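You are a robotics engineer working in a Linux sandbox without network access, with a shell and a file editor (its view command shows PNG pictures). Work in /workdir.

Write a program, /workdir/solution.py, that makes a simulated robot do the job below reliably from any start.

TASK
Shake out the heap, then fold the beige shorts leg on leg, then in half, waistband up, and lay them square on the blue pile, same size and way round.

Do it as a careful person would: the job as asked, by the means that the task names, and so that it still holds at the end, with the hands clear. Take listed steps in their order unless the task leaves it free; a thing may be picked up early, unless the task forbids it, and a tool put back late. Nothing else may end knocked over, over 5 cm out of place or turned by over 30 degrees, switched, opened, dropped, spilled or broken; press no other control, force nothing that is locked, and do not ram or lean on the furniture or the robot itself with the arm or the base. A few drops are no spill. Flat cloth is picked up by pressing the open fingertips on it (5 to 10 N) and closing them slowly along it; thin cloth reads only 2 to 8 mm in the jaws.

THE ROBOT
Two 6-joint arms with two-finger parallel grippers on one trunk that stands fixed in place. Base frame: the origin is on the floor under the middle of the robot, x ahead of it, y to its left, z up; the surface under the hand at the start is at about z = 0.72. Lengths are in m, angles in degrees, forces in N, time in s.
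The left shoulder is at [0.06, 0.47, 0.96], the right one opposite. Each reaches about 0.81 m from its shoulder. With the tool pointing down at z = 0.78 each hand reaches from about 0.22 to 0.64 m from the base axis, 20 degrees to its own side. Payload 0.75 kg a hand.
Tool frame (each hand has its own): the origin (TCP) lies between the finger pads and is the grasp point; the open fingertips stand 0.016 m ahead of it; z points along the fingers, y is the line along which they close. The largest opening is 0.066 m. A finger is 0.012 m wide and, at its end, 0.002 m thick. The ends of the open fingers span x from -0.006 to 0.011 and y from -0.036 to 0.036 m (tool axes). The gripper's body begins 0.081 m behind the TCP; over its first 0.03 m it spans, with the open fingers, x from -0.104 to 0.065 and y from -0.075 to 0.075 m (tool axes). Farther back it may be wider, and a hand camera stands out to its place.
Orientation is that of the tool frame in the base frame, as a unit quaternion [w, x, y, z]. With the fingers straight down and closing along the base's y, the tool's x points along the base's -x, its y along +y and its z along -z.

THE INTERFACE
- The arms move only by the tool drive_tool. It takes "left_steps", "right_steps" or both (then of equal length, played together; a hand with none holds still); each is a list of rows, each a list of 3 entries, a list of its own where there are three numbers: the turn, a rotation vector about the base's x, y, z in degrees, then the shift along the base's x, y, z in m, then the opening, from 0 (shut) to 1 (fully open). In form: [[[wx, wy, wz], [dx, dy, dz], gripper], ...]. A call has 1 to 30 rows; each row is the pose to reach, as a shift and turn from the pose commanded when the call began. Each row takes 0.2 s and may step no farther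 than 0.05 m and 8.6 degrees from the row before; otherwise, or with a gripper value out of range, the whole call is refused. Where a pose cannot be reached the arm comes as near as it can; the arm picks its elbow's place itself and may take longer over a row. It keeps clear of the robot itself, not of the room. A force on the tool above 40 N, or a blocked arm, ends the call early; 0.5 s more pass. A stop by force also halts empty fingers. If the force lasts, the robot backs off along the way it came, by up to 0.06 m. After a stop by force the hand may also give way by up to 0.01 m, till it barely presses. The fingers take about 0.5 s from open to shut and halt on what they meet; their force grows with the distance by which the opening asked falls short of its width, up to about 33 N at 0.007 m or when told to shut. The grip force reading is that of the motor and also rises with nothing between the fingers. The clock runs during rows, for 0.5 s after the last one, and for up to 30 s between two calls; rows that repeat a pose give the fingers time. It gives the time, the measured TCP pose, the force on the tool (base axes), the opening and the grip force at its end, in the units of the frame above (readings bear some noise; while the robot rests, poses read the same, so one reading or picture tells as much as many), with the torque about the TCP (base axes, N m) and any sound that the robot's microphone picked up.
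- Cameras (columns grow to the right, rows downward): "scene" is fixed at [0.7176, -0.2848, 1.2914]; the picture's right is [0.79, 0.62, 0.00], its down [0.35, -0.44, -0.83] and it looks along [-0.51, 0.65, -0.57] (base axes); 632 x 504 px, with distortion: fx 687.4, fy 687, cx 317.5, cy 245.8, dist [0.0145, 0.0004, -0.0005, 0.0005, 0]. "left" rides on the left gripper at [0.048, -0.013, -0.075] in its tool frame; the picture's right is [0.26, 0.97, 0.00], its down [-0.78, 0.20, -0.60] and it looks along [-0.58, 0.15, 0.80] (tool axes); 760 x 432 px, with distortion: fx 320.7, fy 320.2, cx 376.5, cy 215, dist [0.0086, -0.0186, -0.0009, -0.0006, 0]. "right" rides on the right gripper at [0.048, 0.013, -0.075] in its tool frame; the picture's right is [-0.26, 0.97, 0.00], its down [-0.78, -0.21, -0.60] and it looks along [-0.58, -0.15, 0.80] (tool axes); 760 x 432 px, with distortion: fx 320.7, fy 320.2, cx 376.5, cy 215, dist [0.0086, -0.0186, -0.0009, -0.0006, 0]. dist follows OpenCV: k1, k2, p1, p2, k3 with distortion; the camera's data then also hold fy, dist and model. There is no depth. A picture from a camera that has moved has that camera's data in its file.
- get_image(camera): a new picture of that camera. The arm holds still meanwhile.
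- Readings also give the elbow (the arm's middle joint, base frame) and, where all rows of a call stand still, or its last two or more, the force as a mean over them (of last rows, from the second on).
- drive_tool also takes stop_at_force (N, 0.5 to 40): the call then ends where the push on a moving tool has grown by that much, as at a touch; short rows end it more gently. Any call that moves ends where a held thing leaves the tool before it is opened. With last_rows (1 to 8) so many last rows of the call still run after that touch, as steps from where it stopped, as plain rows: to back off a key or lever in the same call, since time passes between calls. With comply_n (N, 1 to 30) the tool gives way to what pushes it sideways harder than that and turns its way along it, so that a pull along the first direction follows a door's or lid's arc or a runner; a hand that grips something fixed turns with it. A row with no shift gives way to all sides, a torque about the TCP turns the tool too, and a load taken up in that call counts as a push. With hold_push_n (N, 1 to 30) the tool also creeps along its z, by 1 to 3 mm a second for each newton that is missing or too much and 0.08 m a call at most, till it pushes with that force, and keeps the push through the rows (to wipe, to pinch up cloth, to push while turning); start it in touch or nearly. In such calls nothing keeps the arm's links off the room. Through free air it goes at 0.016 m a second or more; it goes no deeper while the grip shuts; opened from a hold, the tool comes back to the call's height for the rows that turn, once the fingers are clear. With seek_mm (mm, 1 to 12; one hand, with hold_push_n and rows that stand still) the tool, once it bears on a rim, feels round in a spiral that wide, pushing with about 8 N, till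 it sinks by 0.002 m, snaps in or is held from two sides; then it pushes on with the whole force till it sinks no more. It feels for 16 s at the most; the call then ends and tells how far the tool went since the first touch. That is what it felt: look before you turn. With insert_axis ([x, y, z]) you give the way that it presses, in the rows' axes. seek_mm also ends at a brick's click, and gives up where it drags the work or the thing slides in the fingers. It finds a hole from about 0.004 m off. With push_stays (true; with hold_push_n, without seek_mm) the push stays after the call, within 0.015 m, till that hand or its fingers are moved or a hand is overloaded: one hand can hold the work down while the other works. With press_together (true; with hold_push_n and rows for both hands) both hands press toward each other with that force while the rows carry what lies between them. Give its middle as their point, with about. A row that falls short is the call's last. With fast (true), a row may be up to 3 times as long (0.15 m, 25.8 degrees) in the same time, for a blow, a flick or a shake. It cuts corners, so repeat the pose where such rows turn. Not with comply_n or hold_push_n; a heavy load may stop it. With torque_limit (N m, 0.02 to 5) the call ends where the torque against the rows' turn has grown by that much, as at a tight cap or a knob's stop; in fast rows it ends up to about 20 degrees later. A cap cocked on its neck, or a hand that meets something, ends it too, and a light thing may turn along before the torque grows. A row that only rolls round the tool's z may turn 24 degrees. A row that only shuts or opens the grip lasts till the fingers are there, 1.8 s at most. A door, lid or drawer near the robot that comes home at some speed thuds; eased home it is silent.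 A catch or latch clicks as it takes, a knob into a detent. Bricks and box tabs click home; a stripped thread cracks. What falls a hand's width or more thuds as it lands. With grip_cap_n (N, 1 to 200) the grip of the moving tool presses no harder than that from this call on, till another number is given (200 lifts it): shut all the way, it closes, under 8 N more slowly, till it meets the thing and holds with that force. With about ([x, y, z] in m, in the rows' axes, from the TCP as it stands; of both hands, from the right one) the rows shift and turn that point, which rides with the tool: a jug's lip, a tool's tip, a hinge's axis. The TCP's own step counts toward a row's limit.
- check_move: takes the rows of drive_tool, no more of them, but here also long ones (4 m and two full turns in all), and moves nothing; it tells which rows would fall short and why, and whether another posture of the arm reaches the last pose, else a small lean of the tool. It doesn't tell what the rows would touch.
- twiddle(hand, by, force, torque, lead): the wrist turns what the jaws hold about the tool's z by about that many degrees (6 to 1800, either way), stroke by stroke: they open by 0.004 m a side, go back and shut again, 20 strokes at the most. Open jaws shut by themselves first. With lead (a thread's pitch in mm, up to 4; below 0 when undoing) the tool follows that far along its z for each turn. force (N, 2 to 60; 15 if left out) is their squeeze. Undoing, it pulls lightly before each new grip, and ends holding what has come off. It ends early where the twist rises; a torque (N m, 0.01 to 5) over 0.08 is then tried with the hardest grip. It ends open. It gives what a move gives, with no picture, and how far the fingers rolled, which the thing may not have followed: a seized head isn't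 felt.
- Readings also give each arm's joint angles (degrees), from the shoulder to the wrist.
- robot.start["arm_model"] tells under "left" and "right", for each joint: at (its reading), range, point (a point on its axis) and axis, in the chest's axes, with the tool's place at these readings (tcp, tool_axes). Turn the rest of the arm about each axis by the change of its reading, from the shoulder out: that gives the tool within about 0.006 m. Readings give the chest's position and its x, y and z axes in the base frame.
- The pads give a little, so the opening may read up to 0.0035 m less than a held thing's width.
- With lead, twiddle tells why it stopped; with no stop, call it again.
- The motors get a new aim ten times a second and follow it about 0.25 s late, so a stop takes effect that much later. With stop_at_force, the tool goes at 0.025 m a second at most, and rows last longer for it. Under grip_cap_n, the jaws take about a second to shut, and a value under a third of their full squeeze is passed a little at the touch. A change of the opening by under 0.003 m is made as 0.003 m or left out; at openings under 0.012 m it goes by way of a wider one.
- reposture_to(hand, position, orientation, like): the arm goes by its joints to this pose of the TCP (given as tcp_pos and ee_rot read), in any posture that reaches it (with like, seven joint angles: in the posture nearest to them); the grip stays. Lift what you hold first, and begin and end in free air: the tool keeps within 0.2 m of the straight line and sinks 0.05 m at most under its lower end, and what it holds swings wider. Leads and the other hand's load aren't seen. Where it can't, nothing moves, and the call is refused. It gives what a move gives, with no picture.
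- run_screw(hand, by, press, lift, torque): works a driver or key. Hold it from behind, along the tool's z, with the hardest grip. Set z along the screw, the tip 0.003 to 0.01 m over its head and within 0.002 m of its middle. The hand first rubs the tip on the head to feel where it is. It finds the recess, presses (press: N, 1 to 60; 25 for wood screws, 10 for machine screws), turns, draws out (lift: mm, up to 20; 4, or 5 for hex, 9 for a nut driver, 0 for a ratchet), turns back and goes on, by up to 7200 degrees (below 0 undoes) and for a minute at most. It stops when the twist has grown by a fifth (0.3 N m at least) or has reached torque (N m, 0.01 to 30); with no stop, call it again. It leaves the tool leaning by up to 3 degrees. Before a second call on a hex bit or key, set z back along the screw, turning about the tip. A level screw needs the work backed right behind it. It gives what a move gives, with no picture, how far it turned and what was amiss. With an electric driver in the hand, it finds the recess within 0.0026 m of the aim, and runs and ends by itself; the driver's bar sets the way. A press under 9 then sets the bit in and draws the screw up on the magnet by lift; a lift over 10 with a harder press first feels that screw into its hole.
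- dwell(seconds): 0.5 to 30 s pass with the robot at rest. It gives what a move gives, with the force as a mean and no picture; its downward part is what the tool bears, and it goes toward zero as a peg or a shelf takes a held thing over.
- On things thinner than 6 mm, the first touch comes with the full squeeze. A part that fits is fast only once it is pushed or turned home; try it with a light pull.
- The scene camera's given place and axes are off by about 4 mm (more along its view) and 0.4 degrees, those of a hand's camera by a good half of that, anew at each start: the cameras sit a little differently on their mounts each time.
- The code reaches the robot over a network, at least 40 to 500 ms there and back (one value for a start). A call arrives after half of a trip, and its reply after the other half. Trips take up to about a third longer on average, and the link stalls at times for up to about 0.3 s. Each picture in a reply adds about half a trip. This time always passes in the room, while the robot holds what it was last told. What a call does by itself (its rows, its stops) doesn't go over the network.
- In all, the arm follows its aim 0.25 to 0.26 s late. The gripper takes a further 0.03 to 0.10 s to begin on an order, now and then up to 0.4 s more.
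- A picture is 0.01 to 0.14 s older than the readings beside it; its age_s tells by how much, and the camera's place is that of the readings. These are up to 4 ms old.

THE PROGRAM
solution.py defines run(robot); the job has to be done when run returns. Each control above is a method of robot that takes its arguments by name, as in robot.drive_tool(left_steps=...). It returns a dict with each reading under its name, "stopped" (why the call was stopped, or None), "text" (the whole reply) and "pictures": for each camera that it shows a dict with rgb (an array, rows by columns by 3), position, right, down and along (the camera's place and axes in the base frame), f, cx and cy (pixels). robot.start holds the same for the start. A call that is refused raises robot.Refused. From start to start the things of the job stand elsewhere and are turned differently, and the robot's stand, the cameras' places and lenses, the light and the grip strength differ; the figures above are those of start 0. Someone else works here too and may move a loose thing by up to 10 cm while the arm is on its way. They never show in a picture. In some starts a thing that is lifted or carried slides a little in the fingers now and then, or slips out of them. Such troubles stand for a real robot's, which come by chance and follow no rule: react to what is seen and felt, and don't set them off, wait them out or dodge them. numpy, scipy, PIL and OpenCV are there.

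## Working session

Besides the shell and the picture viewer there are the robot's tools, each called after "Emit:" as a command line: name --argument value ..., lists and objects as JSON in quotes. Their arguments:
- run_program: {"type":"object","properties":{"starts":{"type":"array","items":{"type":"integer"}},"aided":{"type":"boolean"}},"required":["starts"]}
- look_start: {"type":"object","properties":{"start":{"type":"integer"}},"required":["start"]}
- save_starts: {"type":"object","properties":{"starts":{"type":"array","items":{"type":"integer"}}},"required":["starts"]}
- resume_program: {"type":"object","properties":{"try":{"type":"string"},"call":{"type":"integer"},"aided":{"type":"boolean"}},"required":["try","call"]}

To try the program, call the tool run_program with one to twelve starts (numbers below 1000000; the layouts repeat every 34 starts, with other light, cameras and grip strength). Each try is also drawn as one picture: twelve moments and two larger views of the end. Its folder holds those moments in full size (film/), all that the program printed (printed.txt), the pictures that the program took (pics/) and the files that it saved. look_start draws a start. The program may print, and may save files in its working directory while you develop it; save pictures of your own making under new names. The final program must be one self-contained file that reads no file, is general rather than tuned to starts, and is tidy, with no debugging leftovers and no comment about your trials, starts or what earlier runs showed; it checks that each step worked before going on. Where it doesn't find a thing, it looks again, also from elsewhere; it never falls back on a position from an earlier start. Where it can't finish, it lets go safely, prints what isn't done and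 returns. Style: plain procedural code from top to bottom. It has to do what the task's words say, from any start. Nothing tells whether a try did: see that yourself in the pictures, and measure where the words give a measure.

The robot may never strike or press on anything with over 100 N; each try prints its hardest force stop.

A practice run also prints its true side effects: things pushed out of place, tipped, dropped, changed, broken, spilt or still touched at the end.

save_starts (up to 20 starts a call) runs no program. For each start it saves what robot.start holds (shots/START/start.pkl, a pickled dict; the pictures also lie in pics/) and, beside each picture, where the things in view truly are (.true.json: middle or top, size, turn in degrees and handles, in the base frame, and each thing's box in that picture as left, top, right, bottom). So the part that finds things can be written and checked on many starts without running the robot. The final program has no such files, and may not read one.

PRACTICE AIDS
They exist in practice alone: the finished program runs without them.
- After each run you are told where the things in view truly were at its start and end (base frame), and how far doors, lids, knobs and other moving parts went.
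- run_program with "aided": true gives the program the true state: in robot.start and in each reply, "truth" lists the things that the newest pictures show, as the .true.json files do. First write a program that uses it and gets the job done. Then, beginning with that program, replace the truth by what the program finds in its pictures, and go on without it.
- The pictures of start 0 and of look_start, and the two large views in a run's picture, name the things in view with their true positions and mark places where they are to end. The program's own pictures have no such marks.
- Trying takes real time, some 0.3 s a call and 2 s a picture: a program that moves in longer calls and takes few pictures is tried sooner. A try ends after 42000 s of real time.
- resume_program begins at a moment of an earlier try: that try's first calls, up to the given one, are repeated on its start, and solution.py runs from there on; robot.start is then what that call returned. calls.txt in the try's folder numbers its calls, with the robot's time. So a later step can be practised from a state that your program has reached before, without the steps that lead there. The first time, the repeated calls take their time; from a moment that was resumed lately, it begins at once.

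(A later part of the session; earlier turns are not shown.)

```bash
cd /workdir/dev; sed -n 1,400p d_job.py
```

```text
# ---------------------------------------------------------------- looking

def picture(h):
    reply = S['robot'].get_image(camera=h)
    record(h, reply)  # DEV
    view = make_view(h, reply['pictures'][h])
    return settle(view) if 'board' in S['fit'] else view


def rest_way(h):
    p = np.array([0.33, 0.42 * SIDE[h], 1.08])
    return way(p, radial(h, p, 15, 60 * SIDE[h]), 1, 0.12, by_joints=True)


def look_way(h, xy, height, swing=0):
    """Waypoint from which the hand's camera sees xy from above, between its fingers."""
    for lean_to in azimuth(h, xy) + SIDE[h] * np.arange(swing, -41, -10):
        for lean in range(47, 100, 4):
            tool = orient(lean_to + 155 * SIDE[h], lean, lean_to)
            ray = tool.apply([-0.78, 0.13 * SIDE[h], 0.62])
            p = at(xy, TABLE) + ray * height / ray[2] - tool.apply([0.048, -0.013 * SIDE[h], -0.075])
            if reachable(h, p, tool, 0.025):
                return way(p, tool, 1, 0.12, by_joints=True)
    note('NO LOOK', h, xy)  # DEV
    return rest_way(h)


def look(targets, height, swings=(0,), parked=()):
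    """Pictures from above of each hand's target."""
    views = []
    for swing in swings:
        ways = {h: [look_way(h, xy, height, swing)] for h, xy in targets.items()}
        move({**ways, **{h: [rest_way(h)] for h in parked}}, hold=1)
        views += [picture(h) for h in targets]
    return views


def watch():
    """A picture of the pile and what lies beside it, from the right hand high on its own side."""
    wrist = at(SHOULDER['right'][:2] + 0.4 * towards(azimuth('right', S['pile'])), 1.38)
    tool = radial('right', wrist, 15 + np.degrees(np.arctan2(distance('right', S['pile']) - 0.53, 0.55)), -150)
    if (tool * S['right'][1].inv()).magnitude() > np.radians(5):
        move({'right': [way(wrist + HAND * tool.apply(UP), tool, 1, 0.12, by_joints=True)]}, hold=1)
    return picture('right')


def survey():
    """Looks round, calibrates the cameras and finds table, pile, heap and basket."""
    views = [make_view(h, start) for h, start in S['robot'].start['pictures'].items()]
    for rise in (0.0, 0.1):
        for x, y, z, lean, twist in SURVEY_POSES:
            move({h: [way([x, y * SIDE[h], z + rise], radial(h, [x, y * SIDE[h]], lean, twist * SIDE[h]), 1, 0.1)]
                  for h in HANDS}, hold=1)
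            views += [picture(h) for h in HANDS]
        table = guess_table(views)
        if table is None:
            continue
        S['fit']['table'] = table
        calibrate(views, (0.15, 0.08, 0.04))
        pile = find_pile(views)
        if pile is None:
            continue
        S['fit']['board'] = guess_board(views, fit_box(pile))
        calibrate(views, (0.04, 0.02))
        cloth, pile = find_cloth(views)[0], find_pile(views)
        if cloth is None or pile is None:
            continue
        S['pile'], S['middle'], S['basket'] = fit_box(pile), cells_of(cloth).mean(0), find_basket(views)
        S['shape'] = seen_from(place_of(S['pile']), outline(pile))
        S['clutter'] = np.zeros(MAP_SHAPE, bool) if S['basket'] is None else box_mask(S['basket'], 0.008)
        S['near'] = np.sort(box_corners(S['fit']['table'])[:, 0])[:2].mean()
        note('survey', S['near'], S['basket'], S['pile'], S['fit']['left'][6:].round(1), S['fit']['right'][6:].round(1))  # DEV
        return True
    return False


# ---------------------------------------------------------------- handling cloth

def touch_point(xy, tool, level):
    """Where the TCP is when the fingertips touch the level at xy."""
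    axes = tool.as_matrix()
    tip = TIP_DEPTH * axes[:, 2]
    return at(xy - tip[:2], level - tip[2] - min(0.011 * axes[2, 0], -0.006 * axes[2, 0]))


def clears_clutter(p, tool):
    """Whether the gripper keeps off what else stands on the table."""
    body = p + tool.apply(GRIPPER)
    return not (sample(S['clutter'], body) & (body[:, 2] < TABLE + BASKET_HEIGHT + 0.005)).any()


def has_room(p, tool):
    """Whether the gripper and the wrist keep off the clutter and off the robot's own stand."""
    along = tool.apply(UP)[0]
    return p[0] - 0.07 * along > NEAREST and p[0] - 0.29 * along > NEAREST - 0.08 and clears_clutter(p, tool)


def clears_left_arm(left, p, tool):
    """Whether the right gripper keeps to the right of the left arm in its pose left."""
    wrist = (left[0] - 0.27 * left[1].apply(UP))[:2]
    body = p + tool.apply([[0, 0, -HAND], [-0.085, 0, -0.11]])
    return seen_from(np.r_[wrist, azimuth('left', wrist)], body[:, :2])[:, 1].max() < -0.095


def pinch_tool(h, places, yaws, leeway=30, best_lean=0, left=None):
    """The tool with level fingertips and about the best lean that reaches the places, its pads about along one of yaws."""
    choices = [(abs(off) * 20 / max(leeway, 1) + abs(lean - best_lean) + 25 * rank, yaw + off, lean)
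               for rank, yaw in enumerate(yaws) for off in range(-leeway, leeway + 1, 10) for lean in range(-36, 46, 4)]
    for _, yaw, lean in sorted(choices):
        tool = orient(yaw, lean, yaw if abs(wrap(yaw - azimuth(h, places[0]))) < 90 else yaw + 180)
        if all(has_room(p, tool) and reachable(h, p - 0.01 * UP, tool, 0.012) and (not left or clears_left_arm(left, p, tool))
               for p in (touch_point(xy, tool, TABLE) for xy in places)):
            return tool
    return None


def edge_bite(h, point, outward, yaws, **limits):
    """A pinch over an edge: one finger pins the cloth, the other sweeps in from beside it."""
    start = point + outward * (HALF_OPENING - BITE)
    places = [start, start - outward * SWEEP]
    return places + [pinch_tool(h, places, yaws, **limits)]


def ridge_bite(h, edge, outward, yaw, inset, offs=range(0, 91, 10), left=None):
    """A pinch of all layers next to an edge: both fingers stand on the cloth, with the pads as near yaw as the arm allows."""
    for off in offs:
        place = edge - outward * max(inset, MARGIN + HALF_OPENING * towards(off)[1])
        tool = pinch_tool(h, [place], [yaw - SIDE[h] * off], 0, left=left)
        if tool is not None:
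            break
    return [place, place - 0.002 * outward, tool]


def corner_bite(h, corner, facing, depth, **limits):
    """A pinch across the tip of a corner."""
    inward = unit(sum(corner['edges']))
    place = corner['point'] + inward * (depth + corner['blunt'])
    return [place, place + 0.003 * inward, pinch_tool(h, [place], [heading(inward) + facing], 50, **limits)]


def holds(hands, least=0.0005, most=0.035):
    return all(least < S['reply'][h + '_width'] < most for h in hands)


def press(touch, force=PUSH):
    """Sinks the fingertips of each hand onto its touch point till they push on the cloth."""
    for h in touch:
        S['sent'][h] = reading(h)
    push = {'hold': 5, 'tries': 1, 'hold_push_n': force, 'insert_axis': [0, 0, -1]}
    if not move({h: [way(touch[h] + 0.004 * UP, rows=3)] for h in touch}, **push):
        move({h: [way(rows=3)] for h in touch}, **push)
    report('press', touch)  # DEV
    for h in touch:
        S[h][0] = at(S[h][0], measured(h)[0][2] - 0.005)
        S['sent'][h] = with_errors(h, *S[h][:2], -1)


def pinch(bites, cloth=None, opening=1.0, trust=1.0):
    """Presses the open fingertips down and closes them; a bite is where they land, where they meet, and the tool."""
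    if any(tool is None for _, _, tool in bites.values()):
        note('no tool', {h: b[0].round(3) for h, b in bites.items()})  # DEV
        return False
    S['facing'].update({h: 90 * np.sign(tool.apply([-1, 0, 0])[1]) for h, (_, _, tool) in bites.items()})
    S['skew'].update({h: 0 for h in bites})
    touch = {h: touch_point(start - SKID * towards(azimuth(h, start)), tool, TABLE) for h, (start, _, tool) in bites.items()}
    ways = {}
    for h, (_, _, tool) in bites.items():
        back = -tool.apply(UP) if tool.apply([1, 0, 0])[2] < 0 else UP
        above = way(touch[h] + 0.09 * back + 0.08 * UP, tool, 1, 0.11, by_joints=True)
        ways[h] = [above if turn == h else way() for turn in bites] + [way(touch[h] + 0.09 * back)]
    if not move(ways):
        return False
    tag('hover')  # DEV
    for h in bites if cloth is not None else ():
        shift = cloth_shift(picture(h), cloth, bites[h][0])
        if shift is None:
            return False
        touch[h][:2] += trust * shift
    move({h: [way(touch[h] + 0.055 * UP, grip=opening), way(touch[h] + 0.025 * UP)] for h in bites})
    report('low', bites)  # DEV
    press(touch)
    meet = {h: S[h][0] + at(end - start, 0) for h, (start, end, _) in bites.items()}
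    move({h: [way(meet[h], grip=0.15, rows=5), way(meet[h] + 0.006 * UP, grip=0)] for h in bites}, hold=1, grip_cap_n=200)
    report('shut', bites)  # DEV
    move({h: [way(meet[h] + 0.012 * UP, grip=0), way(rows=2), way(meet[h] + 0.05 * UP, rows=2)] for h in bites},
         grip_cap_n=SQUEEZE)
    report('lift', bites)  # DEV
    if not holds(bites, 0.0012):
        release(bites)
        return False
    return True


def release(hands, away=np.zeros(2), rise=0.0):
    """Opens the fingers, and on leaving wipes what stood up between them down towards away."""
    ways = {}
    for h in hands:
        p, tool = S[h][:2]
        ways[h] = []
        for far, up, grip, rows in ((0.01, 0.002 + rise, 0.55, 3), (0.04, 0.01 + rise, 0.55, 3), (0.048, 0.05, 0.55, 2),
                                    (0.03, 0.13, 1, 2)):
            pose = np.maximum(p + at(far * away, up), [min(p[0], NEAREST + 0.01), -1, 0]), tool
            if not (reachable(h, *pose) and clears_clutter(*pose)):
                pose = carry(h, pose[0] + GRIP_DEPTH * tool.apply(UP), tool_yaw(h), lean=30)['pose'][:2]
            ways[h].append(way(*pose, grip, rows=rows))
    move(ways, grip_cap_n=200)


def set_back(hands, shift=np.zeros(2)):
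    """Lowers what was just pinched onto the table again, and lets go."""
    move({h: [way(S[h][0] + at(shift, -0.035), rows=3)] for h in hands})
    release(hands)


def pinch_layers(h, bites, cloth, **thickness):
    """Tries one bite after the other till the jaws read the right thickness; whether they hold any cloth in the end."""
    for bite in bites:
        if holds([h]):
            set_back([h])
        if pinch({h: bite}, cloth) and holds([h], **thickness):
            break
    return holds([h])


def carry(h, tip, yaw, step=0.048, lean=0, swing=0):
    """Waypoint that brings the fingertips to tip, or as far above it as the clutter asks for."""
    for rise in np.arange(0, 0.13, 0.01):
        p, tool = reach_pose(h, np.r_[max(tip[0], STAND), tip[1], tip[2] + rise], yaw, lean, swing)
        if all(clears_clutter(p + at(0.02 * towards(angle), -0.012), tool) for angle in range(0, 360, 90)):
            break
    return way(p, tool, step=step)


def tool_yaw(h):
    """The yaw that the hand's tool would have if it stood upright, counted on from the arm's own heading."""
    _, _, z, w = (S[h][1] * DOWN.inv()).as_quat()
    return azimuth(h, S[h][0]) + wrap(2 * np.degrees(np.arctan2(z, w)) - azimuth(h, S[h][0]))


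def dangle(xy, z, wrist, step):
    """Waypoint for the left hand while the shorts hang from it; wrist is its twist and its swing."""
    return way(*reach_pose('left', at(xy, z), azimuth('left', xy) + wrist[0], 42, wrist[1]), step=step, by_joints=True)


def shake(hands, times):
    move({h: [way(S[h][0] - 0.1 * k * UP, step=0.12) for _ in range(times) for k in (1, 0)] for h in hands}, hold=1)
    report('shake', hands)  # DEV
    return holds(hands)


def carry_between(span, stations):
    """Carries an edge between the hands; a station is its middle, its yaw, the row length and the tools' lean."""
    ways = {h: [] for h in HANDS}
    for middle, yaw, step, lean in stations:
        for h in HANDS:
            tip, skew = middle + at(SIDE[h] * span / 2 * towards(yaw + 90), 0), S['skew'][h]
            twist = S['facing'][h] + skew * np.interp(lean, (0, 57), (0.5, -0.7))
            ways[h].append(carry(h, tip, yaw + twist, step, lean, -0.75 * azimuth(h, tip) * bool(skew and lean)))
    move(ways)
    return holds(HANDS)


def fling(lane):
    """Shakes the shorts by their waistband, swings them out along the lane and draws them back to its start."""
    far = max((s for s in np.arange(0.2, 0.42, 0.01)
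               if all(distance(h, within(lane, (s, SIDE[h] * WAIST_SPAN / 2))) < FARTHEST for h in HANDS)), default=0.2)
    stroke = np.interp(far, (0.25, 0.33), (0.35, 0.3))
    track = [(far - stroke, 1.31, 0.08, 57), (far, 1.27, stroke / 2.9, 66), (far + 0.008, 1.265, 0.1, 66),
             (far + 0.008, 1.16, 0.12, 63), (far - 0.03, 1.06, 0.12, 54), (0.13, 0.86, 0.07, 27), (0.03, 0.77, 0.045, 0),
             (0, TABLE + 0.012, 0.03, 0)]
    stations = [(at(within(lane, (s, 0)), z), lane[2], step, lean) for s, z, step, lean in track]
    if not (carry_between(WAIST_SPAN - 0.05, [([0.36, lane[1], 1.0], 0, 0.06, 30)])
            and carry_between(WAIST_SPAN, stations[:1]) and shake(HANDS, 3)):
        return False
    snap('scene', 'spread'); note('fling', lane, float(far))  # DEV
    return carry_between(WAIST_SPAN, stations[1:])


def free_lane():
    """The place from which the table is free for the open shorts, between the pile and the basket."""
    pile, basket = box_corners(S['fit']['board'])[2, 1], cells_of(S['clutter'])[:, 1].max(initial=-1)
    return np.array([max(0.31, S['near'] + 0.08), min(pile - 0.225, np.clip(basket + 0.19, 0.03, 0.07)), 5])


def put_down():
    """Shakes out whatever the hands still hold, draws it down onto the free lane, and lets go."""
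    lane, held = free_lane(), [h for h in HANDS if holds([h])]
    track = [at(within(lane, (s, 0)), z) for s, z in ((0.12, 1.33), (0.29, 1.15), (0.25, 0.92), (0.12, 0.79), (0.05, TABLE + 0.02))]
    if len(held) == 2:
        carry_between(np.linalg.norm(fingertip('left') - fingertip('right')), [(at(track[0], 1.0), 0, 0.06, 33)])
        release(['left'])
    for h in held[-1:]:
        move({OTHER[h]: [rest_way(OTHER[h])]})
        move({h: [carry(h, track[0], tool_yaw(h), 0.08)]})
        shake([h], 2)
        move({h: [carry(h, p, tool_yaw(h), 0.06) for p in track[1:]]})
        S['hints'], S['middle'] = [fingertip(h)[:2]], within(lane, (0.14, 0))
        release([h], np.array([-0.9, 0.0]))


# ---------------------------------------------------------------- making room

def mark_basket(place):
    S['basket'][[0, 1, 4]] = place
    S['clutter'] = box_mask(S['basket'], 0.008)


def see_basket():
    """Looks for the basket about where it was left; whether it was seen."""
    tag('basket')  # DEV
    guess, shape = place_of(S['basket']), box_corners(S['basket'] * [0, 0, 1, 1, 0])
    for height, swing in ((0.5, 0), (0.58, -20)):
        seen = basket_evidence(look({'right': guess[:2]}, height, (swing,), ['left']))
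        place = best_fit(seen, shape, guess, guess[:2], 0.3, 60)
        note('basket', place, [TR.get('work basket', {}).get(k) for k in ('centre', 'yaw')])  # DEV
        if seen[polygon_mask(within(place, shape))].mean() > 0.45:
            mark_basket(place)
            return True
    return False


def wall_pose(place):
    """The pose in which the right hand holds the near end of the basket's right wall when the basket is at place."""
    p = at(within(place, [0.05, 0] - S['basket'][2:4] / 2), TABLE + BASKET_HEIGHT - 0.014)
    tools = [orient(place[2], lean, place[2]) for lean in sorted(range(0, 57, 2), key=lambda lean: abs(lean - 32))]
    return p, next((tool for tool in tools if reachable('right', p, tool, 0.008)), tools[0])


def slide_basket(goal):
    """The right hand slides the basket by its wall to the place goal; whether it was then seen there."""
    for _ in range(3):
        poses = [wall_pose(place) for place in np.linspace(place_of(S['basket']), goal, 5)]
        p, tool = poses[0]
        if move({'right': [way(p + 0.1 * UP, tool, 1, 0.11, by_joints=True), way(p + 0.05 * UP), way(p, rows=2)]}, tries=1):
            move({'right': [way(grip=0, rows=4)]}, hold=1, grip_cap_n=WALL_GRIP)
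        if holds(['right']):
            move({'right': [way(*pose, step=0.03) for pose in poses[1:]]})
            mark_basket(goal)
        p, tool = S['right'][:2]
        move({'right': [way(grip=0.7, rows=3), way(p + 0.06 * (UP - tool.apply(UP)), rows=3)]}, grip_cap_n=200)
        if not see_basket():
            return False
        if np.linalg.norm(S['basket'][:2] - goal[:2]) < 0.025 and abs(S['basket'][4] - goal[2]) < 12:
            return True
    return False


def far_corner():
    """The place in the table's far right corner where the basket is out of the way."""
    table = S['fit']['table']
    return np.r_[within(place_of(table), ((table - S['basket'])[2:4] / 2 - 0.012) * [1, -1]), table[4]]


# ---------------------------------------------------------------- shaking out

def take_first_corner():
    """The left hand pinches the corner that looks most like one of the waistband's; the right one fetches it if need be."""
    for attempt in range(4):
        tag('heap')  # DEV
        cloth, bare = find_cloth(look({'left': S['middle']}, 0.42 + 0.04 * attempt, (0, SWING), ['right']))
        if cloth is None:
            continue
        S['middle'] = cells_of(cloth).mean(0)
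        corners = sorted(find_corners(cloth, bare), key=lambda corner: roundness(corner) + 60 * min(
            [np.linalg.norm(corner['point'] - hint) for hint in S['hints']], default=0))
        dev_corner(corners, (2, 3))  # DEV
        choices = ((h, corner, corner_bite(h, corner, facing, 0.016)) for corner in corners[:3]
                   for h, facing in (('left', 180), ('right', 0), ('right', 180)))
        h, corner, bite = next((choice for choice in choices if choice[2][2] is not None), (None,) * 3)
        if not (bite and pinch({h: bite}, cloth, 0.72, 0)):
            continue
        outward = -unit(sum(corner['edges']))
        if h == 'right':
            put_down()
        elif attempt >= 2 or holds([h], most=ONE_CORNER):
            S['skew'][h] = 45 - wrap(tool_yaw(h) - heading(outward))
            S['skew'][h] *= TWIST  # DEV
            return True
        else:
            S['hints'] = [corner['point'] + 0.03 * outward]
            set_back([h], 0.03 * outward)
    return False


def far_corners(cloth, bare, goal):
    """The corners near goal that may end the waistband, whose other end the left hand holds."""
    held, found = fingertip('left'), []
    for corner in find_corners(cloth, bare):
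        span, to_hand = np.linalg.norm(at(corner['point'], TABLE) - held), unit(held[:2] - corner['point'])
        if (0.26 < span < 0.38 and max(edge @ to_hand for edge in corner['edges']) > 0.3
                and np.linalg.norm(corner['point'] - goal) < 0.13 and roundness(corner) < 8):
            found.append(corner)
    dev_corner(sorted(found, key=roundness), (2, 3), find_corners(cloth, bare), held)  # DEV
    return sorted(found, key=roundness)


def take_second_corner():
    """Shakes the shorts from the left hand, lays them out in a curve, and pinches the waistband's far corner."""
```

```bash
cd /workdir/dev; sed -n 401,801p d_job.py
```

```text
    goal = np.array([max(0.33, S['near'] + 0.14), min(0.05, box_corners(S['fit']['board'])[:, 1].min() - 0.24)])
    shear = np.array([[1, max(0.05 - goal[1], 0) / 0.55], [0, 1]])
    over_pile = PILE_HEIGHT * (goal[1] < 0.05)
    curve = (((-0.033, 0.295), 1.37 + 1.5 * over_pile, 0.1), ((-0.043, 0.32), 1.26 + over_pile, 0.08), ((0.06, 0.04), 1.09, 0.07),
             ((0.1, -0.072), 1.02, 0.06), ((0.2, -0.077), 0.95, 0.05), ((0.275, -0.07), 0.875, 0.04))
    peeling = (((0.285, 0.03), (-0.01, -0.075), 0.4), ((0.25, 0.16), (0.02, -0.11), 0.43), ((0.16, 0.26), (0.02, -0.11), 0.43))
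    for wrist in WRISTS:
        here, twist = S['left'][0], -inverse('left', *S['left'][:2])[0][5]
        move({'left': [dangle(here[:2], here[2] + 0.1, (twist, 0), 0.05),
                       dangle(goal + [0.055, 0.05], 1.41 + over_pile, wrist, 0.08)],
              'right': [way(), rest_way('right')]})
        if not shake(['left'], 2):
            return False
        dev_hang()  # DEV
        move({'left': [dangle(goal + offset @ shear, z, wrist, step) for offset, z, step in curve]})
        for offset, aim, height in peeling:
            move({'left': [dangle(goal + offset @ shear, 0.875, wrist, 0.04)]})
            S['hints'], S['middle'] = [fingertip('left')[:2]], goal + [0.1, 0.08]
            if not holds(['left']):
                return False
            tag('fan%d' % (100 * offset[1]))  # DEV
            cloth, bare = find_cloth(look({'right': goal + aim}, height))
            for corner in far_corners(cloth, bare, goal)[:1] if cloth is not None else ():
                if pinch({'right': corner_bite('right', corner, 0, 0.018, best_lean=28)}, cloth, 0.72):
                    S['facing'] = {'left': 90, 'right': 90}
                    return holds(HANDS)
        tag('x')  # DEV
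        move({'right': [rest_way('right')]})
    return False


def lay_flat(unroll):
    """Flings the shorts out along the free lane and lets go; to unroll the left corner, the right hand first draws them on."""
    lane, back = free_lane(), np.array([-0.9, 0.0])
    laid = fling(lane)
    S['hints'], S['middle'] = [fingertip(h)[:2] + [-0.03, INSET * SIDE[h]] for h in HANDS], within(lane, (0.1, 0))
    if laid and unroll:
        drag = 0.05 * towards(lane[2] - 90)
        S['hints'] = [hint + 0.7 * drag for hint in S['hints']]
        release(['left'], back)
        move({'right': [way(S['right'][0] + at(drag, 0.006), rows=4)]})
        release(['right'], back)
    elif laid:
        release(HANDS, back)
    return laid


def see_flat():
    """The shorts as they were laid out, the waistband's ends and how open they lie; None if they are not there."""
    tag('flat')  # DEV
    cloth, bare = find_cloth(look({h: S['middle'] + [0.01, 0.16 * SIDE[h]] for h in HANDS}, 0.58))
    if cloth is None:
        return None
    left, right = S['hints'] = waist_ends(cloth, *S['hints'])
    shape = [(0.0, 0.18), (0.2, 0.24), (0.4, 0.24), (0.4, -0.24), (0.2, -0.24), (0.0, -0.18)]
    covered = 1 - bare[polygon_mask(within(np.r_[(left + right) / 2, heading(left - right) - 90], shape))].mean()
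    note('flat', left, right, float(np.linalg.norm(left - right)), float(covered)); truth('flat')  # DEV
    return cloth, left, right, covered


def shake_out():
    """From the heap to shorts that lie open with their waistband towards the robot; gives them and their centre line."""
    if not (take_first_corner() and take_second_corner() and lay_flat(DRAG)):
        return None
    for attempt, least_cover in enumerate((1.0, 0.9, 0.88)):
        flat = see_flat()
        if flat is None or flat[3] < 0.5:
            return None
        cloth, left, right, covered = flat
        width, across, down = np.linalg.norm(left - right), unit(left - right), towards(heading(left - right) - 90)
        waist = edge_point(cloth, (left + right) / 2, -down)
        length = (edge_point(cloth, waist + (RISE + LEG) * down, down, 0.07) - waist) @ down
        note('centre', waist, float(length))  # DEV
        if length > 0.42 and covered > least_cover and 0.362 < width < 0.397:
            return cloth, waist, down, length
        bites = {h: edge_bite(h, end - SIDE[h] * across * INSET, -down, [heading(-SIDE[h] * across)])
                 for h, end in zip(HANDS, (left, right))}
        if attempt == 2 or attempt and length < 0.42:
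            pinch({'right': bites['right']}, cloth)
            return None
        if pinch(bites, cloth) and not lay_flat(attempt and width < 0.362):
            return None


# ---------------------------------------------------------------- folding

def free_table(overlap):
    """How far each cell lies from the table's edge, the basket and the board, whose rim may be overlapped."""
    return depth_in(box_mask(S['fit']['table']) & ~S['clutter'] & ~box_mask(S['fit']['board'], -overlap))


def clearance(room, place, corners):
    """The least room along the outline with these corners at a place."""
    return sample(room, within(place, np.linspace(corners, np.roll(corners, 1, 0), 6))).min()


def doubled_place():
    """Where the doubled shorts are to lie: as near as there is room to where both hands reach their fold line best."""
    room = free_table(0.06)

    def cost(place):
        return (((place - HANDIEST) / [0.03, 0.04, 6]) ** 2).sum() + 3 * np.exp(-clearance(room, place, DOUBLED * [1, 1.1]) / 0.02)

    return min((np.array([x, y, turn]) for x in np.arange(0.56, 0.63, 0.01) for y in np.arange(-0.04, 0.2, 0.01)
                for turn in range(85, 110, 3)), key=cost)


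def folded_place():
    """Where the corner between both folds is to lie so that the shorts trail from there square onto the pile."""
    room, goal, final = free_table(0.01), box_corners(S['pile'])[1], S['pile'][4]

    def cost(place):
        length = np.linalg.norm(goal - place[:2])
        steer = 0.19 * (final - place[2]) / length
        astray = wrap(heading(goal - place[:2]) - (final + place[2]) / 2 - 123 - steer)
        far_left, far_right, near_right = within(place, [(0.335, -0.02), (0.335, -0.25), (0, -0.25)])
        margins = np.r_[clearance(room, place, [(0, 0), (0.34, 0), (0.34, -0.2), (0.26, -0.31), (0, -0.3)]),
                        near_right[0] - NEAREST, 0.77 - distance('left', far_left), 0.77 - distance('right', far_right)]
        return np.exp(-margins / 0.02).sum() + (steer / 25) ** 2 + (astray / 12) ** 2 + length

    return min((np.array([x, y, turn]) for x in np.arange(0.28, 0.52, 0.015) for y in np.arange(0.04, 0.46, 0.015)
                for turn in range(-45, 11, 5)), key=cost)


def hang_and_lay(span, drop, lane, direction, lean):
    """Lifts the line between the hands till both halves hang from it, then lays them down along the lane to its start."""
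    tips = [fingertip(h)[:2] for h in HANDS]
    here = np.r_[np.mean(tips, 0), heading(tips[0] - tips[1]) - 90]
    S['facing'] = {h: tool_yaw(h) - here[2] for h in HANDS}
    turning = np.linspace(here, np.r_[within(lane, (-0.2 * direction, 0)), lane[2]], 5)
    rising = [(at(turning[1], 0.97), turning[1, 2], 0.05, lean)] + [(at(p, 1.17), p[2], 0.07, 0) for p in turning[2:]]
    if not (carry_between(span, rising) and shake(HANDS, 2)):
        return False
    snap('scene', 'line'); report('hung'); note('span', float(span), float(np.linalg.norm(fingertip('left') - fingertip('right'))))  # DEV
    track = ((drop + 0.075, drop + 0.065, 0.06), (drop + 0.065, drop + 0.015, 0.025), (drop + 0.015, drop - 0.045, 0.045),
             (0.18, 0.116, 0.05), (0.14, 0.075, 0.06), (0.07, 0.05, 0.04), (0, 0.028, 0.04))
    scale = min(direction, (within(lane, (0, span / 2))[0] - STAND) / (track[0][0] * towards(lane[2])[0]))
    return carry_between(span, [(at(within(lane, (-scale * s, 0)), TABLE + z), lane[2], step, lean) for s, z, step in track])


def take_inseams(waist, down):
    """The right hand draws the waistband up till the left one can pinch both legs; gives how far from their hems it did."""
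    across = towards(heading(down) + 90)
    for attempt, (x, height) in enumerate(PULLS):
        tag('gap%d' % attempt)  # DEV
        top = waist + (x - waist[0]) * down
        move({'right': [carry('right', at(xy, TABLE + height), tool_yaw('right'), 0.035) for xy in ((S['right'][0][:2] + top) / 2, top)]})
        report('pull', ['right'])  # DEV
        views = look({'left': top + 0.37 * down}, 0.41, (10,))
        cloth, _ = find_cloth(views)
        if cloth is None or not holds(['right']):
            continue
        hem = edge_point(cloth, top + np.sqrt((RISE + LEG - 0.06) ** 2 - height ** 2) * down, down, 0.07)
        left, right = inseams(views[0], hem, down)
        ends = np.array([edge_point(cloth, left + 0.028 * across, down), edge_point(cloth, right - 0.028 * across, down)])
        inset = HEM + np.ptp(ends @ down) / 2
        middle = ends.mean(0) - inset * down
        note('inseams', ends.mean(0), float(height), left, right, float(np.linalg.norm(left - right)))  # DEV
        if np.linalg.norm(left - right) > WIDEST_GAP or not sample(cloth, middle + np.outer([-1, 1], HALF_OPENING * across)).all():
            continue
        bite = [middle, middle - 0.002 * down, pinch_tool('left', [middle], [heading(down)], 20)]
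        if pinch_layers('left', [bite] * 2, cloth, most=BOTH_HEMS) and holds(HANDS):
            return inset + np.ptp(ends @ down) / 4
    return None


def fold_legs(cloth, waist, down, length):
    """Takes the shorts up by their centre line, so that leg falls on leg, and lays them down; gives where."""
    bites = [ridge_bite('right', waist + 0.004 * towards(heading(down) + 90), -down, heading(down), inset)
             for inset in (0.036, 0.048, 0.056)]
    if not pinch_layers('right', bites, cloth, least=WHOLE_BAND):
        return None
    length -= (fingertip('right')[:2] - waist) @ down
    inset = take_inseams(waist, down)
    if inset is None:
        return None
    span, place = length - inset, doubled_place()
    lane = np.r_[within(place, (LEG - inset - span / 2 - 0.027, 0.03)), place[2] - 90]
    if not hang_and_lay(span + SLACK, 0.305, lane, 1, 0):
        return None
    report('laid'); note('place', place)  # DEV
    S['hints'], S['middle'] = [within(place, DOUBLED[-1])], within(place, (-0.06, 0.14))
    release(HANDS, towards(place[2] - 90), 0.004)
    return place


def fold_bites(ends, place, depth):
    """The bites at both ends of the fold line, depth farther in than usual; the left hand turns to make room."""
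    across = towards(place[2] + 90)
    for off in range(0, 81, 16):
        inner = ridge_bite('left', ends[0], -across, place[2] - 90, MARGIN + depth / 2, [off])
        left = None if inner[2] is None else (touch_point(inner[0], inner[2], TABLE), inner[2])
        outer = ridge_bite('right', ends[1], across, place[2] - 90, 0.034 + depth, left=left)
        if left and outer[2] is not None:
            break
    dev_bites(inner, outer)  # DEV
    return {'left': inner, 'right': outer}


def take_fold_line(planned):
    """The hands pinch all layers at both ends of the line that halves the doubled shorts, if these lie neatly."""
    for attempt in range(3):
        tag('doubled')  # DEV
        cloth, _ = find_cloth(look(dict(zip(HANDS, within(planned, [(0.09, 0.19), (-0.26, 0.15)]))), 0.55 + 0.02 * attempt))
        if cloth is None:
            continue
        place = fold_corner(cloth & ~S['clutter'], planned)
        ends = [edge_point(cloth, within(place, end), towards(place[2] + side))
                for end, side in (((-SLANT, 0), -90), ((SLANT, 0.27), 90))]
        note('doubled', place, seen_from(place, ends), 'true', seen_from(place, np.array(dev_corners())[:, :2]))  # DEV
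        note('misfit', float(doubled_misfit(cloth, place)))  # DEV
        if doubled_misfit(cloth, place) > 0.033:
            return False
        if not pinch(fold_bites(ends, place, 0), cloth):
            continue
        for depth in (0.014, 0.028, 0.028):
            thin = {h: bite for h, bite in fold_bites(ends, place, depth).items() if not holds([h], BOTH_LEGS)}
            if not thin:
                break
            set_back(thin)
            pinch(thin)
        return holds(HANDS, BOTH_LEGS)
    return False


def fold_half(place):
    """Takes the doubled shorts up by their fold line and lays them down with the waistband on top; gives where."""
    if not take_fold_line(place):
        return None
    span, place = np.linalg.norm(fingertip('left') - fingertip('right')), folded_place()
    if not hang_and_lay(span + SLACK / 2, RISE - 0.018, np.r_[within(place, (0, -0.135)), place[2]], -1, 33):
        return None
    report('over'); note('place', place)  # DEV
    S['hints'], S['middle'] = [within(place, (RISE, -0.18))], within(place, (0.13, -0.14))
    release(['right'], towards(place[2] - 135), 0.004)
    return place


# ---------------------------------------------------------------- stacking

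def see_pile():
    """Finds where the pile's top is now; whether it was seen."""
    tag('pile')  # DEV
    guess = place_of(S['pile'])
    for swing in (SWING / 2, 0, SWING):
        kind = top_view(look({'left': guess[:2]}, 0.58, (swing,), ['right'])[0], TABLE + PILE_HEIGHT - 0.005)
        seen = np.float32(np.isin(kind, (BLUE, GREY_BLUE))) - (kind == GREEN) - np.float32(0.8) * (kind == TAN)
        place = best_fit(seen, S['shape'], guess, guess[:2], 0.3, 60)
        note('pile', place - guess, float(seen[polygon_mask(within(place, S['shape']))].mean()))  # DEV
        if seen[polygon_mask(within(place, S['shape']))].mean() > 0.4:
            S['pile'][[0, 1, 4]] = place
            S['fit']['board'][:2] += (place - guess)[:2]
            return True
    return False


def see_folded(corner):
    """Where the folded shorts lie, whose corner the left hand holds, and how far their outline is off the pile's."""
    tag('folded')  # DEV
    hand = np.r_[fingertip('left')[:2], corner[2]]
    guess = np.r_[within(hand, S['pile'][2:4] * [0.5, -0.5] - [0.03, -0.04]), corner[2]]
    for height in (0.56, 0.62):
        views = look({'right': S['middle'] + [0.02, 0.03]}, height)
        cloth, place = find_cloth(views)[0], find_shape(views, guess, hand[:2], 1)
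        if cloth is not None:
            note('folded', place, 'grip', seen_from(place, hand[:2]), float(misfit(cloth, within(place, S['shape']), box_mask(np.r_[hand[:2], 0.2, 0.2, place[2]])))); truth('folded')  # DEV
            if FORCE and not D.get('forced'): D['forced'] = 1; return place, 1  # DEV
            return place, misfit(cloth, within(place, S['shape']), box_mask(np.r_[hand[:2], 0.2, 0.2, place[2]]))
    return None, np.inf


def tow_path(lead, place):
    """Where to draw the point lead so that the cloth trails from place onto the pile: the places on the way, and the miss."""
    grip, goal = seen_from(place, lead), place_of(S['pile']) + SPRING_BACK
    arm = grip - HEAVIEST
    trail = np.linalg.norm(arm) + 0.007 / np.linalg.norm(arm)

    def follow(x):
        points, turns = [lead], [place[2]]
        for steer in np.interp(np.linspace(0, 5, 20), range(6), x[1:]):
            points.append(points[-1] + x[0] / 20 * towards(turns[-1] + heading(arm) + steer))
            turns.append(turns[-1] + x[0] / 20 * (np.degrees(towards(steer)[1] / trail) + DRIFT))
        last = np.r_[within(np.r_[points[-1], turns[-1]], -grip), turns[-1]]
        return np.c_[points, turns], (last - goal) * [1, 1, 0.003]

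    length = np.linalg.norm((goal - place)[:2]) + 0.01
    best = least_squares(lambda x: np.r_[follow(x)[1] / 0.003, x / [0.3, 60, 60, 60, 50, 35, 25]], np.r_[length, np.zeros(6)],
                         bounds=([0] + [-60] * 6, [1.7 * length + 0.05] + [60] * 6), x_scale=[0.1] + [20] * 6, max_nfev=30)
    track, miss = follow(best.x)
    return track, np.linalg.norm(miss)


def tow(place):
    """Draws the folded shorts onto the pile by what the left hand holds, steering by the right hand's camera."""
    slope, grip = depth_in(box_mask(S['pile'])), seen_from(place, fingertip('left')[:2])
    yaw, lag = tool_yaw('left') - place[2], np.zeros(2)
    tag('carry')  # DEV
    for rows in (8, 7, 8, 10, 14, 20):
        lead = fingertip('left')[:2]
        track, miss = tow_path(lead, place)
        if np.linalg.norm(track[-1, :2] - lead) < 0.005 or not holds(['left']):
            break
        stops = track[rows:0:-max(1, int(0.035 / np.linalg.norm(track[1, :2] - lead)))][::-1]
        heights = TABLE + np.interp(sample(slope, stops), (-0.12, -0.06), (0.035, PILE_HEIGHT + LIFT))
        move({'left': [carry('left', at(stop[:2] + lag, z), yaw + stop[2]) for stop, z in zip(stops, heights)]})
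        hand = np.r_[fingertip('left')[:2], stops[-1, 2]]
        lag = np.clip(lag + (stops[-1] - hand)[:2], -0.012, 0.012)
        place = find_shape([watch()], np.r_[within(hand, -grip), hand[2]], hand[:2], 4)
        note('towed', float(miss), 'aim', stops[-1], 'hand', fingertip('left'), 'seen', place, 'grip', seen_from(place, hand[:2]))  # DEV
    move({'left': [carry('left', at(fingertip('left')[:2] + lag, TABLE + PILE_HEIGHT + 0.014), yaw + place[2], 0.02)]})
    release(['left'], towards(place[2] + 165))
    return place


def nudge(place):
    """Slides the folded shorts square onto the pile with the left fingertips, set on them ahead of their middle."""
    goal = place_of(S['pile'])
    goal = goal + D.pop('off', 0)  # DEV
    shift, turn = seen_from(place, within(goal, HEAVIEST)) - HEAVIEST, goal[2] - place[2]
    aside = np.degrees(np.arcsin(np.clip(0.003 * turn / (np.linalg.norm(shift) + 0.001), -0.9, 0.9)))
    spot = HEAVIEST + [0.06, 0.085] * towards(heading(shift) - aside)
    start, end = within(place, spot), within(goal, spot)
    tool = pinch_tool('left', [start, end], [azimuth('left', start), azimuth('left', start) + 180], 40)
    if tool is None:
        return
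    touch = touch_point(start, tool, TABLE + PILE_HEIGHT + 0.02)
    move({'left': [way(touch + 0.15 * UP, tool, 1, 0.11, by_joints=True), way(touch + 0.06 * UP), way(touch + 0.025 * UP)]})
    press({'left': touch}, NUDGE)
    aim = fingertip('left')[:2] + end - start + 0.003 * unit(end - start)
    for _ in range(2):
        move({'left': [way(S['left'][0] + at(aim - fingertip('left')[:2], 0), turn_z(turn) * tool, step=0.008)]})
        note('nudge', spot, end - start, float(turn), aim - fingertip('left')[:2]); report('nudged', ['left'])  # DEV
    move({'left': [way(measured('left')[0] + 0.03 * UP, rows=2), way(measured('left')[0] + 0.12 * UP)]})


def stack(place):
    """Brings the folded shorts onto the pile and squares them up; gives how far their edges are off."""
    for attempt in range(5):
        if holds(['left']):
            place = tow(place)
        tag('end')  # DEV
        place = find_shape(look({'left': place[:2]}, 0.56, (SWING, 0), ['right']), place, place[:2], 0.3)
        miss = np.abs(seen_from(place_of(S['pile']), within(place, S['shape'])) - S['shape']).max()
        note('stacked', place - place_of(S['pile']), float(miss), TR.get('folded blue shorts', {}).get('centre')); truth('end'); snap('scene', 'final')  # DEV
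        if attempt == 0 and miss < 0.018: D['off'], miss = at(0.022 * towards(D['v'] * 37), 0), 0.02  # DEV
        if miss < 0.012 + 0.002 * attempt or attempt == 4:
            break
        if attempt == 2: break  # DEV
        if miss < 0.07:
            nudge(place)
        else:
            corner = within(place, S['pile'][2:4] * [-0.5, 0.5] - [0, 0.04])
            pinch({'left': edge_bite('left', corner, -towards(place[2]), [place[2] + 90, place[2] - 90])})
    return miss


# ---------------------------------------------------------------- the job

def fold_and_stack():
    """Gives None when the shorts lie folded on the pile, else what is left undone."""
    for attempt in range(4):
        flat = shake_out()
        doubled = fold_legs(*flat) if flat else None
        corner = fold_half(doubled) if doubled is not None and see_pile() else None
        place, untidy = (None, np.inf) if corner is None else see_folded(corner)
        if untidy < 0.034:
            miss = stack(place)
            return None if miss < 0.025 else 'the folded shorts lie %.1f cm off the pile' % (100 * miss)
        if corner is None:
            put_down()
        else:
            release(['left'])
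    return 'the shorts could not be folded neatly, and they are not on the pile'


def do_job():
    """Gives a list of what is left undone."""
    if not survey():
        return ['the table, the pile or the heap was not found, so the shorts are neither folded nor stacked']
    if S['basket'] is None:
        return [fold_and_stack()]
    home = place_of(S['basket'])
    slide_basket(far_corner())
    undone = [fold_and_stack()]
    see_basket()
    if not slide_basket(home):
        undone.append('the basket was not seen back in its place')
    return undone


def run(robot):
    S.update(robot=robot, reply=robot.start, hints=[], facing={}, skew={},
             fit={'scene': np.zeros(6), 'left': np.zeros(12), 'right': np.zeros(12)})
    S['sent'] = {h: reading(h) for h in HANDS}
    for h in HANDS:
        S[h] = measured(h) + [1.0]
    dev_start()  # DEV
    undone = do_job()
    move({h: [rest_way(h)] for h in HANDS})
    for what in filter(None, undone):
        print('Not done: %s.' % what)
```

```bash
cd /workdir/dev; cat devlib.py e22.py build.sh edit.py; cat t_seam3.py; cat mock.py | head -120
```

```text
import time,pickle,warnings
warnings.filterwarnings('ignore')
T0=time.time(); TR={}; LOG=[]; D={'tag':'survey'}
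def note(*a):
    with open('log.txt','a') as f: print('[%d|%.1f]'%(time.time()-T0,S['reply']['time_s']),*[np.round(x,3).tolist() if isinstance(x,(np.ndarray,float)) else x for x in a],file=f)
def report(tag,hands=HANDS):
    r=S['reply']
    for h in hands:
        m=measured(h); note(tag,h,m[0],'err',np.round((m[0]-S[h][0])*1000).astype(int),'r',np.round(np.degrees((S[h][1].inv()*m[1]).as_rotvec()),1),'Fz',r[h+'_force'][2],'w',r[h+'_width']*1000,'g',r[h+'_grasp_force'])
def absorb(r):
    for t in r.get('truth',[]) or []:
        if t['name'].startswith('folded') and t['centre'][2]<0.745: continue
        TR[t['name']]=t
def truth(tag=''):
    t=TR.get('beige shorts')
    if t: note('  TRUTH',tag,t['own_corners'],'neck',t['neck'],'top',t['top_z'],'open',t['lies_open'],{k:v for k,v in t.items() if k not in('name','box','own_corners','neck','centre','top_z','lies_open','corners')} or '',t['corners'] if tag in('folded','end') else '')
    return t
def tag(t): D['tag']=t
def record(h,r,tag=None):
    absorb(r)
    LOG.append(dict(h=h,tag=tag or D['tag'],truth=dict(TR),t=S['reply']['time_s'],reply={k:v for k,v in S['reply'].items() if k not in('pictures','text','truth')}))
    pickle.dump(LOG,open('log.pkl','wb'))
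    pickle.dump({k:v for k,v in S.items() if k in('fit','near','shape','basket','pile','middle','hints')},open('state.pkl','wb'))
def snap(h,tag):
    r=S['robot'].get_image(camera=h); record(h,r,tag); return truth(tag) if any(t['name']=='beige shorts' for t in r.get('truth') or []) else None
def dev_start():
    robot=S['robot']
    for h in HANDS+('scene',): record(h,robot.start,'start')
    D['v']=v=int(abs(robot.start['left_tcp_pos'][0])*1e4); globals().update(variant(v)); note('start',v,variant(v))
def dev_corner(corners,idx,every=None,held=None):
    t=TR.get('beige shorts')
    def miss(c): return min(np.linalg.norm(c['point']-t['own_corners'][i][:2]) for i in idx) if t else 0
    truth(D['tag'])
    for c in (corners if every is None else every)[:6]: note('   corner','*' if miss(c)<.033 else ' ',c['point'],round(c['angle']),'round',round(roundness(c),1),'runs',np.array(c['runs']),'span',0. if held is None else float(np.linalg.norm(at(c['point'],TABLE)-held)))
    if corners and miss(corners[0])>0.033: note('VISION WRONG',corners[0]['point'])
    return [c for c in corners if miss(c)<=0.033]
def dev_corners(): return TR['beige shorts']['own_corners']+[TR['beige shorts']['neck']] if 'beige shorts' in TR else np.zeros((4,3))
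def dev_hang(): pass
def dev_bites(*a): note('bites',[(b[0].round(3).tolist(),None if b[2] is None else (round(heading(b[2].apply([-1,0,0]))),round(np.degrees(np.arccos(-.99999*b[2].apply(UP)[2]))))) for b in a])
DEV_END=305
def variant(v):
    return dict(TWIST=[1,1,0,1][v%4],DRAG=[0,1,1,1][v%4],FORCE=v%5==0)
class DevStop(Exception): pass
_record=record
def record(*a):
    _record(*a)
    if S['reply']['time_s']>DEV_END+25*(D['tag']=='basket') and not globals().get('MOCK'): raise DevStop
_run=run
def run(robot):
    try: _run(robot)
    except DevStop: print('dev stop')
#!/bin/bash
cd /workdir; cat dev/a_arm.py dev/b_see.py dev/c_find.py dev/d_job.py dev/devlib.py dev/$1.py > solution.py; python3 -m py_compile solution.py
import re
def swap(s,name,new):
    m=re.search(r'^def %s\(.*?(?=^def |^# ----|\Z)'%name,s,re.S|re.M); assert m,name
    return s[:m.start()]+(new.strip('\n')+'\n\n\n' if new else '')+s[m.end():]
def rep(s,a,b):
    assert s.count(a)==1,(s.count(a),a)
    return s.replace(a,b)
from t_base import *
def seam(view, cloth, hem, down):
    offsets = np.arange(0.1, -0.1, -CELL / 2)
    line = hem + offsets[:, None] * towards(heading(down) + 90)
    grid = line - np.arange(0.012, 0.09, CELL)[:, None, None] * down
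    pixels = project(view, np.dstack([grid, np.full(grid.shape[:2], TABLE + 0.012)]))
    strip = np.log(cv2.remap(np.float32(view['rgb'][..., 0]) + 10, np.float32(pixels), None, cv2.INTER_LINEAR, borderMode=cv2.BORDER_REPLICATE))
    sharp = np.abs(cv2.GaussianBlur(strip, (0, 0), 1.2, sigmaY=2) - cv2.GaussianBlur(strip, (0, 0), 2.4, sigmaY=2))
    e=(sharp**2).mean(0)
    e=cv2.GaussianBlur(e[None],(0,0),12)[0]*(1-(offsets/.1)**2)**2
    return line[e.argmax()],offsets[e.argmax()],line-down*(.19-.06*e/e.max())[:,None]
C=pickle.load(open('/workdir/tmp/seams.pkl','rb')); ims=[]
for c in C:
    down=towards(c['P'][2]); hem=c['hem']; p,o,curve=seam(c['view'],c['cloth'],hem,down)
    im=rgbmap([c['view']],.726); cv2.circle(im,cp(hem),2,(255,255,255),-1); poly(im,curve,(0,0,0),closed=False)
    q=seen_from(c['P'],cells_of(morph(c['flat'],cv2.MORPH_CLOSE,0.05)&~c['flat'])); q=q[(q[:,0]>.25)&(q[:,0]<.42)&(abs(q[:,1])<.1)]
    if len(q): cv2.circle(im,cp(hem+.015*down+np.median(q[:,1])*towards(c['P'][2]+90)),3,(0,0,255),-1)
    for sg in(1,-1): cv2.circle(im,cp(p-.04*down+sg*.033*towards(c['P'][2]+90)),3,(255,0,0),-1)
    im=np.pad(im,((0,200),(0,200),(0,0))); ims.append(lab(pic(im,hem[0]-.2,hem[0]+.04,hem[1]-.11,hem[1]+.11),c['name']))
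mont(ims,'/workdir/tmp/a.png',9,210)
import sys,pickle,json,numpy as np,os,time
from scipy.spatial.transform import Rotation as Rot
sys.path.insert(0,'/workdir/dev')
import lib0
from u import runlog,load
from t_arm import gap
class R:
    class Refused(Exception): pass
    def __init__(s,n):
        s.start=pickle.load(open(f'/workdir/shots/{n}/start.pkl','rb')); s.r=dict(s.start); s.n=n; s.L=[e for e in runlog(9,n) if e['tag']=='survey']
        s.c={h:(np.array(s.r[h+'_tcp_pos']),Rot.from_quat(np.roll(s.r[h+'_ee_rot'],-1))) for h in('left','right')}; s.t=time.time()
    def drive_tool(s,fast=False,**k):
        r=dict(s.r); n=0; T={}
        if time.time()-s.t>1.2: print('   compute',round(time.time()-s.t,1),g['D']['tag'])
        assert not (fast and 'hold_push_n' in k)
        for h in('left','right'):
            rows=k.get(h+'_steps')
            if rows is None: continue
            assert 1<=len(rows)<=30 and n in(0,len(rows)); n=len(rows)
            p0,R0=s.c[h];pp,RR=p0,R0;bad=0
            for w,d,gr in rows:
                p=p0+d;Q=Rot.from_rotvec(np.radians(w))*R0
                assert np.linalg.norm(p-pp)<=(0.15 if fast else 0.05) and np.degrees((Q*RR.inv()).magnitude())<=(25.8 if fast else 8.6)
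                if not lib0.ok(h,p,Q) and not bad: print(s.n,'t',round(r['time_s'],1),g['D']['tag'],'unreach',h,p.round(3),lib0.ik(h,p,Q));bad=1
                pp,RR=p,Q; T.setdefault(h,[]).append((p,Q))
                if 'clutter' in g['S'] and g['D']['tag'] not in('survey','basket') and not bad and not g['clears_clutter'](*g['with_errors'](h,p,Q,1)): print(s.n,'t',round(r['time_s'],1),g['D']['tag'],'clutter',h,p.round(3));bad=1
            if 'hold_push_n' in k: p=p-[0,0,0.003]
            s.c[h]=(p-[0,0,0.005*('hold_push_n' in k)],Q)
            r[h+'_tcp_pos']=p.tolist();r[h+'_ee_rot']=lib0.r2q(Q);r[h+'_width']=max(gr*0.066,0.003 if g.get('LT')=='heap' else 0.005)
        gs=[gap(*[T[h][i] if h in T else s.c[h] for h in('left','right')]) for i in range(n)]; gg=min(gs)
        if gg[0]<.115: i=gs.index(gg); print(s.n,'t',round(r['time_s'],1),g['D']['tag'],'gap',gg,'row',i,'/',n,'end',gs[-1][0],[(T[h][i] if h in T else s.c[h])[0].round(2) for h in('left','right')])
        if s.L: r.update({k:v for k,v in s.L[0]['reply'].items() if 'joint' in k})
        r['time_s']+=0.2*n+0.7;s.r=r;s.t=time.time();return dict(r)
    def get_image(s,camera):
        if s.L: s.last=s.L.pop(0)
        s.r['time_s']+=0.3
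        return {'pictures':{camera:load(s.last['file'])},'truth':[]}
def fake(g):
    real=g['find_cloth']; rp=g['find_pile']; S=g['S']; A=np.array
    def find_cloth(views):
        t=g['LT']=g['D']['tag']
        if t=='survey': g['KEEP']=real(views[-2:]); return real(views)
        if t=='heap':
            w=A(r.last['truth']['beige shorts']['own_corners'][3][:2]); sg=1 if w[0]>S['middle'][0] else -1; w=w+sg*0.016*g['towards'](18)
            P=[w,w+sg*.15*g['towards'](153),w+sg*.21*g['towards'](198),w+sg*.15*g['towards'](243)]; S['hints']=[w]
        if t[:3]=='fan': h=S['hints'][0]; P=[h+[0,-.1],h+[-.285,-.02],h+[-.24,.2],h+[-.1,.15]]
        D=A([(-.278,0),(0,0),(.2,.04),(.2,.305),(0,.28),(-.278,.185)]); F=np.r_[D[1:],(D*[1,-1])[:0:-1]]
        if t=='flat': a,b=S['hints']; g['FP']=np.r_[(a+b)/2,g['heading'](a-b)-90]; P=g['within'](g['FP'],F+[.278,0])
        if t[:3]=='gap': F[[1,-1],1]=0; P=g['within'](g['FP'],F+[.125-.035*int(t[3]),0])
        if t=='doubled': P=g['within'](g['doubled_place'](),g['DOUBLED'])
        if t=='folded': P=g['within'](g['folded_place'](),[[0,0],[.275,0],[.275,-.18],[.21,-.2],[.21,-.31],[0,-.27]])
        m=g['polygon_mask'](A(P)); return m,~m
    g['find_cloth']=find_cloth; g['cloth_shift']=lambda *a:np.zeros(2); g['find_pile']=lambda v:rp(v) if g['D']['tag']=='survey' else g['box_mask'](S['pile'])
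    rb=g['basket_evidence']; g['basket_evidence']=lambda v:rb(v) if g['D']['tag']=='survey' else np.float32(g['box_mask'](S['basket']))*2-1
    tv=g['top_view']; g['top_view']=lambda v,z,l='kind':np.where(g['box_mask'](S['pile']),3,1) if g['D']['tag']=='pile' else tv(v,z,l)
    g['settle']=lambda v:v; g['find_shape']=lambda v,gs,p,k:gs+A([.012,-.012,-3])*(g['D']['tag']=='end'); g['MOCK']=1; g['misfit']=lambda *a:0.01; g['variant']=lambda v:eval(os.environ.get('VAR','{}')); g['waist_ends']=lambda c,a,b:[(a+b)/2+k*.19*g['unit'](a-b) for k in(1,-1)]; g['inseams']=lambda v,p,d:(p,p)
os.makedirs('/workdir/tmp/m'+sys.argv[1],exist_ok=True); os.chdir('/workdir/tmp/m'+sys.argv[1])
for n in map(int,sys.argv[1:]):
    if os.path.exists('log.txt'): os.remove('log.txt')
    g={};exec(compile(open('/workdir/solution.py').read(),'/workdir/solution.py','exec'),g); r=R(n); fake(g); g['run'](r); print(n,'time',round(r.r['time_s']),g['D']['tag']); os.system('grep -E "[0-9]] (place|NO LOOK|no tool)" log.txt | uniq -f1 | cut -c1-150')
```

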